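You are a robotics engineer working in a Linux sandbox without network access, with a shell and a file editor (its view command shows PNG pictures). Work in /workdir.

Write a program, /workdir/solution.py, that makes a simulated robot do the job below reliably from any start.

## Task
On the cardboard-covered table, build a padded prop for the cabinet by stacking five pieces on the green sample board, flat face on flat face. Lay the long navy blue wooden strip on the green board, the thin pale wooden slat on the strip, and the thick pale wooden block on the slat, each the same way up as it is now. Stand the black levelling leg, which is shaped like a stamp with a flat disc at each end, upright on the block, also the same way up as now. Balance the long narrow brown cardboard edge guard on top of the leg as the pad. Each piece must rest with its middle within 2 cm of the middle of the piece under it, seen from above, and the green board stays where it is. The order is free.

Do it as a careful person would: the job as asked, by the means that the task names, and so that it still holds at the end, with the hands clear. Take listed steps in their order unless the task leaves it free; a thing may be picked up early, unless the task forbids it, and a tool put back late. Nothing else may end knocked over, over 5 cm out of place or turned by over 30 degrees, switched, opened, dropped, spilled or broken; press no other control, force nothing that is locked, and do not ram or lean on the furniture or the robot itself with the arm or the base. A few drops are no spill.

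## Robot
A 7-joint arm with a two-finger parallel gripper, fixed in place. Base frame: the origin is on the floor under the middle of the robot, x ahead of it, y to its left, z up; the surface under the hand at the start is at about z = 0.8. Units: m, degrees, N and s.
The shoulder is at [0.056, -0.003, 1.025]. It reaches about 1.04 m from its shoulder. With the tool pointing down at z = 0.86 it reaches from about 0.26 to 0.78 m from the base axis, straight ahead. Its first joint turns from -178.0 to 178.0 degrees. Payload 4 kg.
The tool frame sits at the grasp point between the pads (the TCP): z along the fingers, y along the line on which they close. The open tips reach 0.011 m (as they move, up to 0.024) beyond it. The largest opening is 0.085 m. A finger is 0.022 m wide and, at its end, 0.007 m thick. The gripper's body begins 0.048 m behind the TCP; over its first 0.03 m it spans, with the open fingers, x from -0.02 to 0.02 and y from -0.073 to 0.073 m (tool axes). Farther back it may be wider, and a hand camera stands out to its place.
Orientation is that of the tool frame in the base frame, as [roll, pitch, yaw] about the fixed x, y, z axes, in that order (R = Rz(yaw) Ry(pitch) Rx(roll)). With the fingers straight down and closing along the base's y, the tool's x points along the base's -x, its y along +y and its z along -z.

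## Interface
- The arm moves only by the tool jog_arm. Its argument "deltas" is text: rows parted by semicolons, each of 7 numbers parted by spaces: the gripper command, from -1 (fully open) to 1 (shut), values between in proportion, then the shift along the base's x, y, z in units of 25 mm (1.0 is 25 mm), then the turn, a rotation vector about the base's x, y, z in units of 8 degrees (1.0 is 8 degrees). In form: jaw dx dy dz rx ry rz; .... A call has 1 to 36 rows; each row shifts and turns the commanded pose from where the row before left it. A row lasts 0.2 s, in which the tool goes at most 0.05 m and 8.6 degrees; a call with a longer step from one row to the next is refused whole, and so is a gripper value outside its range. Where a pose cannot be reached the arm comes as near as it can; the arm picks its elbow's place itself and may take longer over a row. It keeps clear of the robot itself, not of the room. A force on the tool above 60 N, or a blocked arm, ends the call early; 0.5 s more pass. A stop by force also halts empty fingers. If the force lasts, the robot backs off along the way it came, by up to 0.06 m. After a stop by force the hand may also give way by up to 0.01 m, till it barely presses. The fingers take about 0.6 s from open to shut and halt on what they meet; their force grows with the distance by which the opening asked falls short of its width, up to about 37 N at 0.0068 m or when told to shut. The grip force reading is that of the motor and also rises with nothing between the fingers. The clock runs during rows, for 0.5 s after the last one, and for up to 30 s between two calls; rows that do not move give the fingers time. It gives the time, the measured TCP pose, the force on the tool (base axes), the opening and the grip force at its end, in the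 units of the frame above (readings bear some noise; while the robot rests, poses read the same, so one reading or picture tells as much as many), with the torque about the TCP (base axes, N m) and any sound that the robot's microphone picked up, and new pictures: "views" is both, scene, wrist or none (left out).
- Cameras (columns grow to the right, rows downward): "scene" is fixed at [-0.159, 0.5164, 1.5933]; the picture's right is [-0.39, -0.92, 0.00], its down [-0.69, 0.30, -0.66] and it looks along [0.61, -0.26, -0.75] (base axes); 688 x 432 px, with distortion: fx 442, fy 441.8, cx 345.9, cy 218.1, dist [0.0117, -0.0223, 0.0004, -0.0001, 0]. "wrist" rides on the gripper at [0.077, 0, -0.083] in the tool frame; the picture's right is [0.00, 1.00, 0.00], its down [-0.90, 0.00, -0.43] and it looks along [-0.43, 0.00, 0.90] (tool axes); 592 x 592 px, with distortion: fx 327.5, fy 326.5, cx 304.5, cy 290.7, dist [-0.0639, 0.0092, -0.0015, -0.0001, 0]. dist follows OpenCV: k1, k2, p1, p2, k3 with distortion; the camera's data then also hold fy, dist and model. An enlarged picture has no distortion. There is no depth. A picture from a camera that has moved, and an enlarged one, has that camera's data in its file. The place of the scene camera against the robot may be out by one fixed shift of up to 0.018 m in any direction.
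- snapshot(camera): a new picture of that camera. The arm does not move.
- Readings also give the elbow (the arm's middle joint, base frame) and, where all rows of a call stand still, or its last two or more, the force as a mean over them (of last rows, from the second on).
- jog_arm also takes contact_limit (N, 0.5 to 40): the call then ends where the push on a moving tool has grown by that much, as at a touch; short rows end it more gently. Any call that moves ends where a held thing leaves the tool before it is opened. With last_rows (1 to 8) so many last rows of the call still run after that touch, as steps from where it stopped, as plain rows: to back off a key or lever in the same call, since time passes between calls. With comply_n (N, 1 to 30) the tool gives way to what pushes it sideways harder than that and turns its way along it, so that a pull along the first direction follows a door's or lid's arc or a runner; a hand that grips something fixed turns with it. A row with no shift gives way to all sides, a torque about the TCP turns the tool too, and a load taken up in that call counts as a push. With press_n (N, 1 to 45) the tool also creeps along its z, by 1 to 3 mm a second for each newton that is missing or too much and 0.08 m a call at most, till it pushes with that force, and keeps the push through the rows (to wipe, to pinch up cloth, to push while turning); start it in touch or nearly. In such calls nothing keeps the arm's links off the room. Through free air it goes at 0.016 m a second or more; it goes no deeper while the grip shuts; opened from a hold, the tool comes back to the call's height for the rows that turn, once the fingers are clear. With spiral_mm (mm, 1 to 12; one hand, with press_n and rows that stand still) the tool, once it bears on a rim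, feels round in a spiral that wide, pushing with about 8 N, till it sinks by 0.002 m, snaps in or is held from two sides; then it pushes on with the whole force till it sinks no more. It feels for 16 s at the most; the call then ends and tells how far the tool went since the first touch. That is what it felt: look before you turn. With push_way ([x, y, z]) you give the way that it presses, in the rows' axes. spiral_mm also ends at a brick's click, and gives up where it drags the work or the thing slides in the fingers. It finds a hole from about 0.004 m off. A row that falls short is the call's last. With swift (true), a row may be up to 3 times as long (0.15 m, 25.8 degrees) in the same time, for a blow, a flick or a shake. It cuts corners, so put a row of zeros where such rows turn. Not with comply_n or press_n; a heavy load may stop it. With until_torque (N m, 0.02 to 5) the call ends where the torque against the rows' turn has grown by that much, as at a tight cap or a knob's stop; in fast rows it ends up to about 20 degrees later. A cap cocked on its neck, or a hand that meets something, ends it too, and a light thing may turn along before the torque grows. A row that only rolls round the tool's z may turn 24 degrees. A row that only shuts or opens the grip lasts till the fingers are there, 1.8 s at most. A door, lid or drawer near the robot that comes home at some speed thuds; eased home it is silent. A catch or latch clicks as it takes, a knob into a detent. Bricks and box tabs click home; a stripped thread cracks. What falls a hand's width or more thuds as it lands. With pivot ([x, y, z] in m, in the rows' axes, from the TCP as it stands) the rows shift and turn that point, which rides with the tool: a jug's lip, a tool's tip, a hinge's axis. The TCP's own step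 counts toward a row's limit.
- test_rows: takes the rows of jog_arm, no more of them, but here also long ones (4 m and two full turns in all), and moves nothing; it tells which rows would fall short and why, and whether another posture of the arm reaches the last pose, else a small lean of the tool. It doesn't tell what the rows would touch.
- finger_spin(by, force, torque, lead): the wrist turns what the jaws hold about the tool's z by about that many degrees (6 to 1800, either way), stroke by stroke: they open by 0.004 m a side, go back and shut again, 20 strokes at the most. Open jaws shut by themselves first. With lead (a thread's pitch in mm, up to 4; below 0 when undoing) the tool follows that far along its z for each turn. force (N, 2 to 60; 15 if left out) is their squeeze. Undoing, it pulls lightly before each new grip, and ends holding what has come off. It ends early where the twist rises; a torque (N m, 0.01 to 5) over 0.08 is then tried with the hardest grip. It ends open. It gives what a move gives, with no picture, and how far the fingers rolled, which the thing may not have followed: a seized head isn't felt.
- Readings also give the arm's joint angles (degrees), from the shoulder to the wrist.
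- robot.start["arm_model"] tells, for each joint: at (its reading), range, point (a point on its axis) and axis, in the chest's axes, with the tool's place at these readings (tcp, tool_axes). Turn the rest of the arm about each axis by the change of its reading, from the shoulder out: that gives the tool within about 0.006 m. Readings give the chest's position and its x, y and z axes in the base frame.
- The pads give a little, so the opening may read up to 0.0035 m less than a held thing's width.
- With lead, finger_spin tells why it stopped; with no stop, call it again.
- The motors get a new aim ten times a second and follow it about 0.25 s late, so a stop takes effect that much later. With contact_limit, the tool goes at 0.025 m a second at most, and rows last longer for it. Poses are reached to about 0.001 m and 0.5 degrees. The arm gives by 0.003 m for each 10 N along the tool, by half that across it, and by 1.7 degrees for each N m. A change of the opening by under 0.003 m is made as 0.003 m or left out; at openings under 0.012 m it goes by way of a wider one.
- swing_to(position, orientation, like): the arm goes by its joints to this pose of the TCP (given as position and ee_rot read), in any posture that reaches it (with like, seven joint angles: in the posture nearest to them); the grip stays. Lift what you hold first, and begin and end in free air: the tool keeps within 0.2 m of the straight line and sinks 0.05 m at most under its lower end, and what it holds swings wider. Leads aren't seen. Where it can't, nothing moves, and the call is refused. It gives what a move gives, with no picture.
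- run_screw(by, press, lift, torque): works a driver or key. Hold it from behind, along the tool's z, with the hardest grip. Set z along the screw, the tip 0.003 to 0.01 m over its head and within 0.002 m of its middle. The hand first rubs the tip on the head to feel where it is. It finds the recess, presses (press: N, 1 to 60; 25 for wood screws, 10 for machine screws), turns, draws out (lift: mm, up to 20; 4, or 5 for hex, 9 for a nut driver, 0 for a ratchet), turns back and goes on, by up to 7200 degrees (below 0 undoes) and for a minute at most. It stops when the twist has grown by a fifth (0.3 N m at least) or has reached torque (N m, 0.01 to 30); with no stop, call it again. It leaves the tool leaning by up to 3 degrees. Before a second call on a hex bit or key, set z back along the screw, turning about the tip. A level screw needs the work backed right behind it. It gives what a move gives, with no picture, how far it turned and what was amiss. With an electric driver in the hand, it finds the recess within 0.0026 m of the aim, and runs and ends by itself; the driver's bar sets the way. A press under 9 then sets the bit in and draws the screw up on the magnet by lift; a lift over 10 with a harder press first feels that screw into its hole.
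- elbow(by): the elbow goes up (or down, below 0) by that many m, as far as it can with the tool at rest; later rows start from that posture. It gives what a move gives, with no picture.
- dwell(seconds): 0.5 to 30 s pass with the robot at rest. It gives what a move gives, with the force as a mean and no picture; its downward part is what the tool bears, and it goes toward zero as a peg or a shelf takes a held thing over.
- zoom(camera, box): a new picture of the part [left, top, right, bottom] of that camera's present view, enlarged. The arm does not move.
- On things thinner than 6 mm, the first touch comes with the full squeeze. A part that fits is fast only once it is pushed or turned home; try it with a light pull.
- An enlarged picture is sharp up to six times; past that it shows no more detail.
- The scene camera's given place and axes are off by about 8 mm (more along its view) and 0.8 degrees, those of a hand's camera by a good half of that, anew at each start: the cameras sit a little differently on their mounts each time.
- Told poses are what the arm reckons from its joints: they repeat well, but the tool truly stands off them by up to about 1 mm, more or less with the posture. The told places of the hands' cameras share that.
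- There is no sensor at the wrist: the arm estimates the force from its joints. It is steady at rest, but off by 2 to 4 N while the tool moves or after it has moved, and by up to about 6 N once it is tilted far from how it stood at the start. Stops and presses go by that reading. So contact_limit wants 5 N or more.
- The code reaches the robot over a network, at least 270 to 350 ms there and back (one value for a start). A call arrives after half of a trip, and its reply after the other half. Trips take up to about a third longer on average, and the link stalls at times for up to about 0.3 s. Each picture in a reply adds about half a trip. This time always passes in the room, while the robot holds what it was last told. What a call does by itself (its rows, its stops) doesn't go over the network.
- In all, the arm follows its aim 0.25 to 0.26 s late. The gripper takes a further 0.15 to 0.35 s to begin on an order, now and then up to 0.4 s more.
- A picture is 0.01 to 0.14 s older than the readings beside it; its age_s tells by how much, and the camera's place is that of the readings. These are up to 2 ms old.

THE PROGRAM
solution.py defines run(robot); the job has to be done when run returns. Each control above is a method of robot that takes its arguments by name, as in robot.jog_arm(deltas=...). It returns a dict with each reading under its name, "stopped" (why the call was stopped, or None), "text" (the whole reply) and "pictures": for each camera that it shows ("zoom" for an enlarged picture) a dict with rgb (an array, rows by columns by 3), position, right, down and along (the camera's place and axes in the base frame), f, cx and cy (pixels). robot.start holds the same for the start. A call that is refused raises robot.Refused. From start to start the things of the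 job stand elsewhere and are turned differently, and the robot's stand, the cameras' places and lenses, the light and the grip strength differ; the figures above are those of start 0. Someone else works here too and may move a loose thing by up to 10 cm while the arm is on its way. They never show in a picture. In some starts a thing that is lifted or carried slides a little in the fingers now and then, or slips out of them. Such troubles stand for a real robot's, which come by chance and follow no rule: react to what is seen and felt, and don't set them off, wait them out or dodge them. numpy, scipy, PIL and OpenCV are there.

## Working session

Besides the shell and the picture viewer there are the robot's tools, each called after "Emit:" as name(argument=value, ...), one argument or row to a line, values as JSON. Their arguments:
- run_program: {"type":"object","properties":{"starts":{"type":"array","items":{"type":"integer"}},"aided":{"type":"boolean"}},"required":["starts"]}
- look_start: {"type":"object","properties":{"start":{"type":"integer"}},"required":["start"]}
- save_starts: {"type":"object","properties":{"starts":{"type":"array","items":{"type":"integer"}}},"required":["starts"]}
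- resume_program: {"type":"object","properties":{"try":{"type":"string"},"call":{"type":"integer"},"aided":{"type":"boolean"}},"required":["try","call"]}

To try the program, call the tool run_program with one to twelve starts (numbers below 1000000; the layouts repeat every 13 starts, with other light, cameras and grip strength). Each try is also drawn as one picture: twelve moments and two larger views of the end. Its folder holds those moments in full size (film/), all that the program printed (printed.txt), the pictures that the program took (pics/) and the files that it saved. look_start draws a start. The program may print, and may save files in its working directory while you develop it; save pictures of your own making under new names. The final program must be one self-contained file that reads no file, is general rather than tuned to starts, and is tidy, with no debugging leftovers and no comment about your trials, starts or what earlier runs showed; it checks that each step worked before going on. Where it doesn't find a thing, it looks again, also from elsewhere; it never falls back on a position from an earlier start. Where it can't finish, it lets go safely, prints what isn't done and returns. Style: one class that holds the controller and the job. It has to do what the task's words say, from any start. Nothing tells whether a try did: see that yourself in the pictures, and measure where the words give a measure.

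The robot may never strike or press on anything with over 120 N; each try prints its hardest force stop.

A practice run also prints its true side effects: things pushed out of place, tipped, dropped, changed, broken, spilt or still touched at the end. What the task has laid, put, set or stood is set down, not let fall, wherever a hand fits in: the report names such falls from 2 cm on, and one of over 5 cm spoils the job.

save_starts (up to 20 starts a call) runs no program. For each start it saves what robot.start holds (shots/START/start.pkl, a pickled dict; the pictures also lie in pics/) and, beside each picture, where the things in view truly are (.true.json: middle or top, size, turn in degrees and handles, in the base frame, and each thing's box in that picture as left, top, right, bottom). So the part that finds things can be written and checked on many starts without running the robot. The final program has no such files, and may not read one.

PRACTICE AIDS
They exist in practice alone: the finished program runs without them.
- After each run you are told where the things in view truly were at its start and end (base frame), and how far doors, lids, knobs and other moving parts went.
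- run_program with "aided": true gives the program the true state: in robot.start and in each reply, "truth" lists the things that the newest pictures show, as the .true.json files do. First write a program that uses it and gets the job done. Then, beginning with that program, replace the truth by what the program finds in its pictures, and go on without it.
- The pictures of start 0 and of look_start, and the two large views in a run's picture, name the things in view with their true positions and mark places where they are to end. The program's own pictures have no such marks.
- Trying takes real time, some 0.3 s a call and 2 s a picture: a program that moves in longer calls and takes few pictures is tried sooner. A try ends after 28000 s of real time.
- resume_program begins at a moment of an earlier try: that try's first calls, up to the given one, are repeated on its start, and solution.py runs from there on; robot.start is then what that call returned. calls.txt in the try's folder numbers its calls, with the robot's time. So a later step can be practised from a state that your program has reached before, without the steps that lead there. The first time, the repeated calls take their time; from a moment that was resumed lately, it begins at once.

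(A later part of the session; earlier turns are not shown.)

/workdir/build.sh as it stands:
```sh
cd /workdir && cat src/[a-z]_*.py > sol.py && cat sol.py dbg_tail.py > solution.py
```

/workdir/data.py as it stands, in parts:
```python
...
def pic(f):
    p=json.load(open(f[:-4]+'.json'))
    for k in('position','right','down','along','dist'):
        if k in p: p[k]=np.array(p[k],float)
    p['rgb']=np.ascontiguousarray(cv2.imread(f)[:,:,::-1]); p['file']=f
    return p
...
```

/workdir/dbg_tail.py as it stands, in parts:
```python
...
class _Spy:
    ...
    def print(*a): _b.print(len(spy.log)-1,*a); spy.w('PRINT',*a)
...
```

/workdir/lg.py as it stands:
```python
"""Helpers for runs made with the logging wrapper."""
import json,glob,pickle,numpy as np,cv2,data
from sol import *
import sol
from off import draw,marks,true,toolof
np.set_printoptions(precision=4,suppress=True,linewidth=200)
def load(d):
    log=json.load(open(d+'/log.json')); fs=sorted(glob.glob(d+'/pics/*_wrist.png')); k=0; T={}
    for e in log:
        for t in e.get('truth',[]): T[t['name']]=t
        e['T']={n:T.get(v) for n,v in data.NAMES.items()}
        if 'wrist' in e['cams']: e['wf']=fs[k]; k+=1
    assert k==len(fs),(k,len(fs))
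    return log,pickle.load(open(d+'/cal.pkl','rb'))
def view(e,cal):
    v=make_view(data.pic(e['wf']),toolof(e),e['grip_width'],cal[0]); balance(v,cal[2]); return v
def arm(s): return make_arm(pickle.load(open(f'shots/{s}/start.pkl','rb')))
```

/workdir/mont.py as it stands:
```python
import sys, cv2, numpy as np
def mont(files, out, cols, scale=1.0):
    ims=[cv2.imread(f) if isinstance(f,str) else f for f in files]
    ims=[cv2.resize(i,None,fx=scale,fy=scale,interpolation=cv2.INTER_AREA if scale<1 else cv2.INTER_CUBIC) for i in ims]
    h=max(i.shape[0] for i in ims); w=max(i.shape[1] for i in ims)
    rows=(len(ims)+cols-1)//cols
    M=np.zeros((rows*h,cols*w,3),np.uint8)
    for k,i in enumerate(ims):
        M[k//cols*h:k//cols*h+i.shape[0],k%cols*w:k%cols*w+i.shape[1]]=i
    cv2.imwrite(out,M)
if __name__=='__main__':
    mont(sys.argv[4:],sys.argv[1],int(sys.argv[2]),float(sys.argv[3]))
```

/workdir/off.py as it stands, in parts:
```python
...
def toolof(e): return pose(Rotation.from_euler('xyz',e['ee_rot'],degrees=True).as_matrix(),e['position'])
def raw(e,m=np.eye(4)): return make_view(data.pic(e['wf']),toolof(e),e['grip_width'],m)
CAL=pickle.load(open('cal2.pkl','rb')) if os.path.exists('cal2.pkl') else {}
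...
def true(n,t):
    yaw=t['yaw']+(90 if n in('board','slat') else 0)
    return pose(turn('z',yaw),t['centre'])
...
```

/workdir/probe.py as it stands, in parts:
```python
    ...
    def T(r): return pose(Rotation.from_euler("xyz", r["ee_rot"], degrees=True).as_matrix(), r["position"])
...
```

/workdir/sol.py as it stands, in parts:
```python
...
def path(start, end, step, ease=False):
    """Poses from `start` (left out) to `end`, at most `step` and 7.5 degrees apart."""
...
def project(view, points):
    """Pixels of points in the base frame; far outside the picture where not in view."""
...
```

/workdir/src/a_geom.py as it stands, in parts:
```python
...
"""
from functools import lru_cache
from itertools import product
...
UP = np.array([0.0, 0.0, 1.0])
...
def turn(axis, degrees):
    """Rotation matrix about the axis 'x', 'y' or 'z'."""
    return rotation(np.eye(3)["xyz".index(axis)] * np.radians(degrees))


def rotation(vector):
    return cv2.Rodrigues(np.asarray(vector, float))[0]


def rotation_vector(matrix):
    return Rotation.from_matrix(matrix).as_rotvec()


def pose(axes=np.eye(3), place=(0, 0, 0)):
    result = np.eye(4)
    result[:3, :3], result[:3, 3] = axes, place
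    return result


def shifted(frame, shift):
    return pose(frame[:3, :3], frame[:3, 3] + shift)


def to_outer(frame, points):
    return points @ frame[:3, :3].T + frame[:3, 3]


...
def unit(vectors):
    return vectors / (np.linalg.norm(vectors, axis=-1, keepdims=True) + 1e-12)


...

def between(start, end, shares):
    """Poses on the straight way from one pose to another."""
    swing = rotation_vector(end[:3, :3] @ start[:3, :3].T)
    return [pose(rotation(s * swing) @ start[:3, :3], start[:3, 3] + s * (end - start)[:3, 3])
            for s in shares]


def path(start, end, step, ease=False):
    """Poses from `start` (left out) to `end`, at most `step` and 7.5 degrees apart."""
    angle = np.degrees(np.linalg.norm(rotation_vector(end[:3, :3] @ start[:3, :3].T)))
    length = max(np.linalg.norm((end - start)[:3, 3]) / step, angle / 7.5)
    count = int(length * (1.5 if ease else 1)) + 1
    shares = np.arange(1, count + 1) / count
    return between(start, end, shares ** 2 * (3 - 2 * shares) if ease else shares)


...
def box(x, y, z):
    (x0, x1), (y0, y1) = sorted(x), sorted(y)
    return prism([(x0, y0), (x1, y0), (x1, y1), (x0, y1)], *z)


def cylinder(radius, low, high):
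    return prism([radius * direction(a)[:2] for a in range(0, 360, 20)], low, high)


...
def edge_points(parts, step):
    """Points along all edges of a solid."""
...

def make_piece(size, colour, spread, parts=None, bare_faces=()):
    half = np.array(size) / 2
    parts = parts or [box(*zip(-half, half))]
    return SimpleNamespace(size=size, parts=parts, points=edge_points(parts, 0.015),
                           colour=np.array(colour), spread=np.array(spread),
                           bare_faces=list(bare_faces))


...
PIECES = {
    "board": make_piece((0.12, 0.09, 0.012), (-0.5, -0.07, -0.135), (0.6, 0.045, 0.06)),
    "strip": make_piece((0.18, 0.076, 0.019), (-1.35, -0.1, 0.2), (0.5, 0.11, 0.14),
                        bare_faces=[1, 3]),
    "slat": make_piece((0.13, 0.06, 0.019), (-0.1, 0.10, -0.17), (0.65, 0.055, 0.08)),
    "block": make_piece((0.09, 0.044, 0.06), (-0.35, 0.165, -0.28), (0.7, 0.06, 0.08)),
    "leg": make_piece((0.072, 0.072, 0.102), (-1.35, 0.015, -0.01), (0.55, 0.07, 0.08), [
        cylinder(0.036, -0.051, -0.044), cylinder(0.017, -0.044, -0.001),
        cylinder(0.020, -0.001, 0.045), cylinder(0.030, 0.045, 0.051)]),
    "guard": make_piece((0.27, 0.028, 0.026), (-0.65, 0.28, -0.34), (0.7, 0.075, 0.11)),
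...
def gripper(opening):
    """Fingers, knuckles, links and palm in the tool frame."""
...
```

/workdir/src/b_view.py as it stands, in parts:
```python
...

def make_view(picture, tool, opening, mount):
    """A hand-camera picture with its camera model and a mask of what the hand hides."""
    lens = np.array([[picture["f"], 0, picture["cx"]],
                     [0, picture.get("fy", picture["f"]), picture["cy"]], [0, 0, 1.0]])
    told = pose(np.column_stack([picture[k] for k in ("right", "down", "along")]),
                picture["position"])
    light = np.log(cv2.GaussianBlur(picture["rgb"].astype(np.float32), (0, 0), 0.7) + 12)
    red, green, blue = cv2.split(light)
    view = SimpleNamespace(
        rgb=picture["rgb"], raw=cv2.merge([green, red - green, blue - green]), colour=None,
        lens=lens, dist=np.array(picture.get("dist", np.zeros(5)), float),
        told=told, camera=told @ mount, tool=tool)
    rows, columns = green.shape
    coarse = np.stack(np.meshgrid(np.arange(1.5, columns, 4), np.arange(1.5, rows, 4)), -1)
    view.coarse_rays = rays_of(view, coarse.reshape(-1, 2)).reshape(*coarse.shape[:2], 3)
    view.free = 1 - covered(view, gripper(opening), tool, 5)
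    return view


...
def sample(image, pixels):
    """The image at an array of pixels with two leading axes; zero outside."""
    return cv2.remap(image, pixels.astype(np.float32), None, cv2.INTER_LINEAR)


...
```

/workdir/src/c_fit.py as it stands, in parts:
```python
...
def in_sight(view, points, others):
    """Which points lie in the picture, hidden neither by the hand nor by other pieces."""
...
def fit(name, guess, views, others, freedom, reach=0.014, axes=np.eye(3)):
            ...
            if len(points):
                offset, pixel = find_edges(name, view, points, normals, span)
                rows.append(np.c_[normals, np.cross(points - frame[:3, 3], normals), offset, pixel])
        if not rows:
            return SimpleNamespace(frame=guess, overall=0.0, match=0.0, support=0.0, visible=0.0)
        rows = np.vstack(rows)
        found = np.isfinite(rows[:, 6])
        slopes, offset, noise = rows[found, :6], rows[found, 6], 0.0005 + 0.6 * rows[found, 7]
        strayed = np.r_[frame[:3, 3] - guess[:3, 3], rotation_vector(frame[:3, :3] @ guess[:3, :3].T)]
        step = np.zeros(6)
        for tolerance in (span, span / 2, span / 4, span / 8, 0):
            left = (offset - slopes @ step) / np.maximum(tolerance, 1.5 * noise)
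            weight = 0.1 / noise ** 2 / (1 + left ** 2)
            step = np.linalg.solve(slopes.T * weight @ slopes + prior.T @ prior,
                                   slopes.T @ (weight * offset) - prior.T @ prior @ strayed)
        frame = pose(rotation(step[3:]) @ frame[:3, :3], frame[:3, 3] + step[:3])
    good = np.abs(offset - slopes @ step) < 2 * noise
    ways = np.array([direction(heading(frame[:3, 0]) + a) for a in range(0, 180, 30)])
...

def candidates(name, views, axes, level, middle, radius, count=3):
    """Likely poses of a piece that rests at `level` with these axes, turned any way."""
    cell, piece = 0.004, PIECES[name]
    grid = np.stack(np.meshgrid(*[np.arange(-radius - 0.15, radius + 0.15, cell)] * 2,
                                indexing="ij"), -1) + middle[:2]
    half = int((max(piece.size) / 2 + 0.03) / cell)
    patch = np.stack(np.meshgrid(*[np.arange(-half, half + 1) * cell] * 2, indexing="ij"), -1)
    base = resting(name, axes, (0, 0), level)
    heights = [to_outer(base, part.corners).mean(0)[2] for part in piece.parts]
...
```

Emit:
resume_program(
  try="009_start5",
  call=85,
)

```text
start 5: the program ran to its end; ended at 353 s after 22 calls; force stops 0; side effects: none; picture: runs/010_start5/film.png
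truly, at the start (base frame, m): filler offcut middle [0.629, 0.335, 0.809], turned -45.0 degrees; sage finish sample middle [0.326, 0.302, 0.806], turned 25.0 degrees; face frame rail middle [0.23, 0.492, 0.809], turned 45.0 degrees; corner block middle [0.527, 0.123, 0.83], turned -45.0 degrees; levelling leg middle [0.593, 0.574, 0.855], turned 151.0 degrees; cardboard edge guard middle [0.435, 0.47, 0.813], turned -77.0 degrees
truly, at the end (base frame, m): filler offcut middle [0.326, 0.305, 0.821], turned -65.0 degrees; sage finish sample middle [0.326, 0.302, 0.806], turned 25.0 degrees; face frame rail middle [0.325, 0.306, 0.84], turned 25.0 degrees; corner block middle [0.326, 0.305, 0.88], turned -65.0 degrees; levelling leg middle [0.6, 0.545, 0.855], turned 163.0 degrees; cardboard edge guard middle [0.435, 0.47, 0.813], turned -77.0 degrees; near hanging rail screw middle [0.666, 0.769, 1.127], slid to 0.0 (shut 0.0, open 0.008)
truly, parts that move: impact driver direction switch slides from 0 (shut) to 8 (open) mm: 0 at the start, 0 to 0 on the way, 0 at the end; impact driver trigger slides from 0 (shut) to 8 (open) mm: -0 at the start, -0 to -0 on the way, -0 at the end; near hanging rail screw slides from 0 (shut) to 8 (open) mm: 0 at the start, 0 to 0 on the way, 0 at the end
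(69, 0.37, 1.19, -20, 13) [ 73.  -1.   0.  82.   5.  87. -24.] -> None
    no like -> [-4, 5, -83, 81, 12, 87, -29]
    back [42, 2, -8, 122, -35, -9, 32]
(69, 0.42, 1.19, -20, 13) [ 73.   6.   0.  75.   5.  87. -23.] -> [70, 6, -3, 75, 5, 87, -23]
    back [50, 2, 0, 122, -32, -9, 28]
(69, 0.47, 1.14, -20, 13) [ 72.  12.   0.  76.   5.  79. -24.] -> [72, 12, 0, 77, 5, 79, -24]
    back [49, 2, -1, 122, -33, -9, 30]
(49, 0.47, 1.14, 0, 0) [49. 22.  0. 62. -0. 96.  0.] -> [50, 22, 3, 62, -1, 96, 1]
    back [46, 2, -5, 122, -33, -9, 30]
(49, 0.37, 1.19, 0, 13) [49. -1.  0. 83. -0. 85.  0.] -> [44, -1, -4, 83, 0, 85, 1]
    back [46, 2, -4, 122, -34, -9, 30]
(69, 0.5, 1.19, -20, 31) [ 78.   6.   0.  82.  16.  65. -32.] -> None
    no like -> [51, 7, -31, 82, 21, 67, -36]
    back [44, 2, -6, 122, -33, -10, 30]
(29, 0.5, 1.19, 20, 31) [ 20.   5.   0.  82. -16.  65.  32.] -> [20, 6, 0, 82, -16, 66, 32]
    back [43, 2, -7, 122, -31, -9, 28]
(49, 0.5, 1.19, 0, 31) [49.  4.  0. 84. -0. 61.  0.] -> [46, 4, -2, 84, 0, 61, 0]
    back [43, 2, -7, 122, -32, -9, 29]
(49, 0.42, 1.18, 150, -5) [ 51.  12.   0.  69.   3.  95. 149.] -> [48, 12, -3, 68, 3, 95, 148]
    back [43, 2, -8, 122, -33, -9, 30]
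(69, 0.37, 1.13, -20, 13) [ 73.  -1.   0.  94.   5.  76. -25.] -> [56, -1, -17, 93, 5, 76, -24]
    back [46, 2, -4, 122, -34, -9, 31]
```

```bash
cd /workdir && cat > /tmp/a.py <<'EOF'
import sys; sys.path.insert(0,'/workdir')
from lg import *
from mont import mont
ims=[]
for s in (1,3,4,7,8,10,11,12):
    L,cal=load(f'runs/009_start{s}')
    for e in L:
        if 'wf' in e and e['tag']=='pick/move' and e['T']['block'] and np.linalg.norm(np.array(e['position'][:2])-e['T']['block']['centre'][:2])<0.03 and e['position'][2]>0.93:
            v=view(e,cal); c=project(v,np.array([e['T']['block']['centre']]))[0].astype(int)
            ims.append(v.rgb[max(0,c[1]-140):c[1]+140,c[0]-140:c[0]+140,::-1].copy()); break
mont(ims,'v/a.png',4)
EOF
python3 /tmp/a.py; grep -A12 -B6 'PRINT Looking' runs/009_start7/trace.txt | cut -c1-220
```

```text
      fit block v1 m0.98/1.00 s26/26 at [0.5384 0.1711 0.8299] tilt 0.1 moved [-0.3  0.4  0.4] err [ 0.4 -0.9 -0.1] 0
41 pick/move 125.7 [0.5386, 0.1711, 0.8891] [-180.0, -0.3, -45.5] J [20, 35, 1, 87, 0, 57, -65] F [0.3, 1.8, 2.1] 0.0704 0.1  
42 pick 129.0 [0.5385, 0.1709, 0.848] [-179.7, 0.1, -45.0] J [20, 38, 1, 90, -1, 51, -64] F [0.2, 1.2, 1.1] 0.0704 0.1  
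43 pick/set_opening 131.2 [0.5387, 0.1711, 0.8483] [-179.7, 0.1, -45.0] J [20, 38, 1, 90, -1, 51, -64] F [-1.3, 1.2, 0.9] 0.044 25.8  PIC
      fit block v1 m0.86/0.93 s23/23 at [0.5382 0.1711 0.8302] tilt 0.4 moved [-0.5 -0.2  0.3] err [ 0.2 -0.9  0.2] 0
44 carry/move 133.1 [0.5386, 0.1707, 0.9307] [-179.8, 0.3, -45.1] J [20, 32, 1, 84, -1, 64, -64] F [0.9, 2.1, -0.1] 0.0333 0.1 stopped in row 5: the held thing left the tool; the commanded pose is now the measured one 
PRINT Looking again: the block slipped out of the fingers.
45 withdraw/set_opening 135.0 [0.5385, 0.1708, 0.9303] [-179.9, 0.3, -45.0] J [20, 33, 1, 84, -1, 64, -64] F [0.7, 2.9, 0.6] 0.0848 0.1  
46 withdraw 137.5 [0.5384, 0.1703, 1.0011] [-179.8, 0.3, -45.1] J [20, 29, 1, 76, -1, 75, -64] F [0.1, 2.4, 0.5] 0.0848 0.0  
47 take_stock/tour/swing/rise 139.7 [0.503, 0.1579, 1.1404] [-179.9, -0.2, -45.1] J [20, 22, 2, 62, 0, 96, -64] F [0.0, 2.1, 1.0] 0.0848 0.2  
48 take_stock/tour/swing 142.6 [0.359, 0.2475, 1.1896] [179.8, -21.7, 19.7] J [46, -4, -2, 88, 10, 77, -28] F [0.2, 1.0, 0.9] 0.0848 0.1  
49 take_stock/tour 144.1 [0.3592, 0.2475, 1.1904] [179.9, -21.6, 19.6] J [46, -4, -2, 88, 10, 77, -28] F [0.1, 1.3, 1.7] 0.0848 0.0  PIC
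50 take_stock/tour 146.5 [0.4254, 0.1303, 1.1905] [-179.6, -21.3, 19.4] J [35, -6, 14, 89, 2, 75, -2] F [0.1, 0.8, 1.1] 0.0848 0.1  PIC
51 take_stock/tour 148.9 [0.4483, -0.0022, 1.1896] [-179.9, -21.7, 19.5] J [25, -6, 30, 89, -6, 76, 25] F [0.3, 2.8, 1.1] 0.0848 0.0  PIC
      fit leg v3 m0.98/0.99 s38/38 at [0.5142 0.5947 0.8546] tilt 0.1 moved [ 0.7  0.7 -0.2] err [ 3.2  1.7 -0.4] 0
      fit slat v3 m0.98/0.99 s89/90 at [0.3128 0.2916 0.8409] tilt 0.0 moved [ 1.6  1.2 -1. ] err [ 1.8 -0.4  0.9] 90
      fit strip v3 m0.65/0.76 s98/104 at [0.3121 0.2911 0.8214] tilt 0.0 moved [ 0.5  1.1 -0.7] err [0.1 0.1 0.4] 0
      fit guard v3 m0.98/0.99 s32/32 at [0.4016 0.4355 0.8126] tilt 0.1 moved [ 1.   0.2 -0.1] err [ 2.6  0.5 -0.4] 0
      fit board v3 m0.76/0.82 s44/52 at [0.3133 0.2926 0.8049] tilt 0.0 moved [1.7 1.1 0. ] err [ 1.3  0.6 -1.1] 0
```

View /workdir/v/a.png

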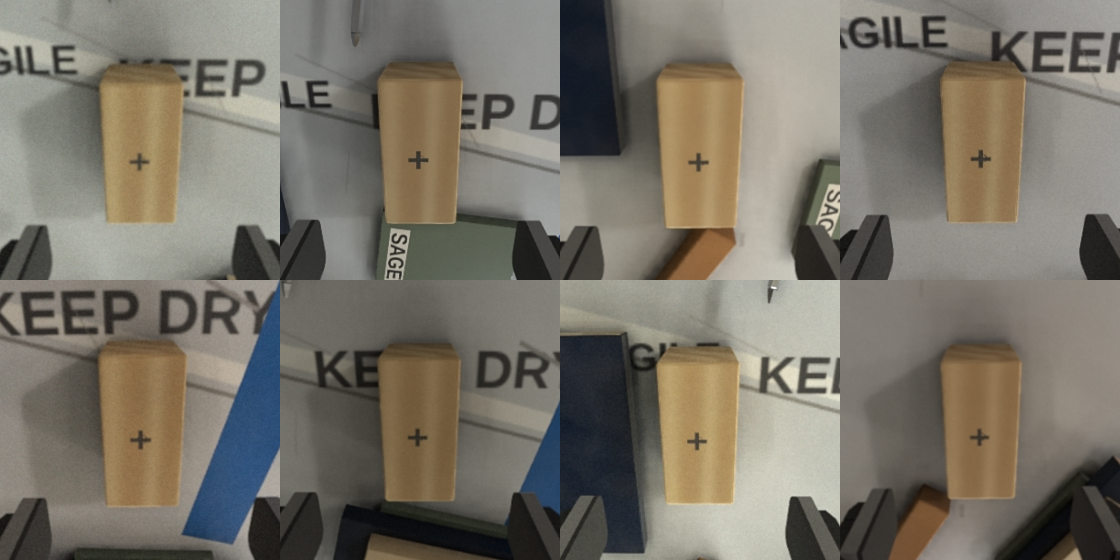

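```bash
cd /workdir && cp -r src src_v1 && python3 - <<'EOF'
import re
def sub(f,old,new,count=1):
    s=open(f).read(); assert old in s,(f,old); open(f,'w').write(s.replace(old,new,count))
G='src/a_geom.py'; V='src/b_view.py'; C='src/c_fit.py'; J='src/f_job.py'
sub(G,'from functools import lru_cache','from contextlib import suppress\nfrom functools import lru_cache')
sub(G,'''def to_outer(frame, points):''','''def at_height(frame, height):
    return shifted(frame, UP * (height - frame[2, 3]))


def to_outer(frame, points):''')
sub(G,'''def between(start, end, shares):
    """Poses on the straight way from one pose to another."""
    swing = rotation_vector(end[:3, :3] @ start[:3, :3].T)
    return [pose(rotation(s * swing) @ start[:3, :3], start[:3, 3] + s * (end - start)[:3, 3])
            for s in shares]


def path(start, end, step, ease=False):
    """Poses from `start` (left out) to `end`, at most `step` and 7.5 degrees apart."""
    angle = np.degrees(np.linalg.norm(rotation_vector(end[:3, :3] @ start[:3, :3].T)))
    length = max(np.linalg.norm((end - start)[:3, 3]) / step, angle / 7.5)
    count = int(length * (1.5 if ease else 1)) + 1
    shares = np.arange(1, count + 1) / count
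    return between(start, end, shares ** 2 * (3 - 2 * shares) if ease else shares)
''','''def difference(start, end):
    """The shift, and the turn as a rotation vector, that lead from one pose to another."""
    return (end - start)[:3, 3], rotation_vector(end[:3, :3] @ start[:3, :3].T)


def apart(first, second):
    """Distance (m) and angle (degrees) between two poses."""
    shift, swing = difference(first, second)
    return np.linalg.norm(shift), np.degrees(np.linalg.norm(swing))


def path(start, end, step, ease=False):
    """Poses from `start` (left out) to `end`, at most `step` and 7.5 degrees apart."""
    distance, angle = apart(start, end)
    count = int(max(distance / step, angle / 7.5) * (1.5 if ease else 1)) + 1
    shares = np.arange(1, count + 1) / count
    shift, swing = difference(start, end)
    return [pose(rotation(s * swing) @ start[:3, :3], start[:3, 3] + s * shift)
            for s in (shares ** 2 * (3 - 2 * shares) if ease else shares)]


def tool_pose(reading):
    axes = Rotation.from_euler("xyz", reading["ee_rot"], degrees=True).as_matrix()
    return pose(axes, reading["position"])
''')
sub(G,'''def make_piece(size, colour, spread, parts=None, bare_faces=()):
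    half = np.array(size) / 2
    parts = parts or [box(*zip(-half, half))]
    return SimpleNamespace(size=size, parts=parts, points=edge_points(parts, 0.015),
                           colour=np.array(colour), spread=np.array(spread),
                           bare_faces=list(bare_faces))
''','''def make_piece(size, colour, spread, parts=None, bare_faces=(), fallen=()):
    """`bare_faces` lack the piece's colour; `fallen` are the other ways in which it can lie."""
    half = np.array(size) / 2
    parts = parts or [box(*zip(-half, half))]
    return SimpleNamespace(size=size, parts=parts, points=edge_points(parts, 0.015),
                           colour=np.array(colour), spread=np.array(spread),
                           bare_faces=list(bare_faces), stances=[np.eye(3), *fallen])
''')
sub(G,'''(0.7, 0.06, 0.08)),''','''(0.7, 0.06, 0.08),
                        fallen=[turn("y", 90), turn("y", -90), turn("x", 90)]),''')
sub(G,'''cylinder(0.030, 0.045, 0.051)]),''','''cylinder(0.030, 0.045, 0.051)], fallen=[turn("y", 93.6)]),''')
sub(V,'''def make_view(picture, tool, opening, mount):
    """A hand-camera picture with its camera model and a mask of what the hand hides."""
''','''def make_view(reading, mount):
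    """A hand-camera picture with its camera model and a mask of what the hand hides."""
    picture, tool = reading["pictures"]["wrist"], tool_pose(reading)
''')
sub(V,'gripper(opening), tool, 5','gripper(reading["grip_width"]), tool, 5')
sub(C,'''        strayed = np.r_[frame[:3, 3] - guess[:3, 3], rotation_vector(frame[:3, :3] @ guess[:3, :3].T)]
''','''        strayed = np.concatenate(difference(guess, frame))
''')
sub(C,'''def candidates(''','''def cross_shown(frame, views, others):
    """How much darker the middle of the block's top face is than the rest of that face, where
    the block bears a cross; nan if no view shows the face."""
    steps = np.arange(-0.016, 0.0161, 0.001)
    spots = np.dstack([*np.meshgrid(steps, steps), np.full((len(steps),) * 2, PIECES["block"].size[2] / 2)])
    middle, points = np.abs(spots[..., :2]).max(-1) < 0.007, to_outer(frame, spots)
    darkness = [np.nan]
    for view in views:
        facing = unit(view.camera[:3, 3] - frame[:3, 3]) @ frame[:3, 2] > 0.5
        if facing and in_sight(view, points.reshape(-1, 3), others).all():
            light = sample(view.colour, project(view, points))[..., 0]
            darkness.append(np.median(light) - np.percentile(light[middle], 5))
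    return np.fmax.reduce(darkness)


def candidates(''')
sub('off.py',"return make_view(data.pic(e['wf']),toolof(e),e['grip_width'],m)","return make_view({**e,'pictures':{'wrist':data.pic(e['wf'])}},m)")
sub('lg.py',"make_view(data.pic(e['wf']),toolof(e),e['grip_width'],cal[0])","make_view({**e,'pictures':{'wrist':data.pic(e['wf'])}},cal[0])")
EOF
sh build.sh; cat > /tmp/a.py <<'EOF'
import sys; sys.path.insert(0,'/workdir')
from lg import *
res=[]
for s in range(1,13):
    L,cal=load(f'runs/009_start{s}'); row=[];neg=[]
    for e in L:
        t=e['T']['block']
        if 'wf' in e and t and abs(t['tilt'])<2 and e['n']>0:
            v=view(e,cal); T=true('block',t)
            oth={n:true(n,e['T'][n]) for n in ('leg','guard') if e['T'][n]}
            d=cross_shown(shifted(T,[0.002,0.002,0]),[v],oth)
            if np.isfinite(d): row.append((round(float(d),2),round(np.linalg.norm(v.camera[:3,3]-T[:3,3]),2)))
            for sx in(-.026,.026):
                d=cross_shown(T@pose(place=(sx,0,0)),[v],oth)
                if np.isfinite(d): neg.append(round(float(d),2))
    print(s,len(row),[(a,float(b)) for a,b in sorted(row)[:4]],'close',min(a for a,b in row if b<0.22),'neg',sorted(neg)[-3:])
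EOF
python3 /tmp/a.py
```

```text
1 14 [(0.33, 0.64), (0.34, 0.48), (0.34, 0.53), (0.35, 0.55)] close 0.52 neg [0.09, 0.1, 0.22]
2 16 [(0.41, 0.62), (0.42, 0.64), (0.44, 0.53), (0.44, 0.64)] close 0.57 neg [0.11, 0.12, 0.17]
3 17 [(0.4, 0.63), (0.44, 0.55), (0.45, 0.5), (0.47, 0.57)] close 0.57 neg [0.09, 0.1, 0.11]
4 17 [(0.38, 0.55), (0.41, 0.48), (0.42, 0.47), (0.42, 0.51)] close 0.53 neg [0.09, 0.1, 0.1]
5 15 [(0.4, 0.63), (0.44, 0.5), (0.46, 0.47), (0.47, 0.45)] close 0.58 neg [0.1, 0.1, 0.11]
6 17 [(0.42, 0.54), (0.45, 0.6), (0.47, 0.52), (0.47, 0.62)] close 0.59 neg [0.11, 0.11, 0.11]
7 12 [(0.4, 0.68), (0.45, 0.55), (0.47, 0.49), (0.49, 0.49)] close 0.57 neg [0.09, 0.1, 0.11]
8 8 [(0.35, 0.55), (0.41, 0.48), (0.42, 0.52), (0.46, 0.44)] close 0.56 neg [0.09, 0.1, 0.11]
9 10 [(0.41, 0.6), (0.42, 0.48), (0.46, 0.49), (0.46, 0.55)] close 0.57 neg [0.08, 0.08, 0.1]
10 10 [(0.31, 0.63), (0.36, 0.63), (0.43, 0.51), (0.44, 0.48)] close 0.56 neg [0.09, 0.09, 0.1]
11 12 [(0.41, 0.57), (0.44, 0.51), (0.44, 0.58), (0.47, 0.51)] close 0.58 neg [0.1, 0.1, 0.12]
12 12 [(0.36, 0.57), (0.38, 0.55), (0.4, 0.53), (0.41, 0.47)] close 0.54 neg [0.07, 0.09, 0.1]
```

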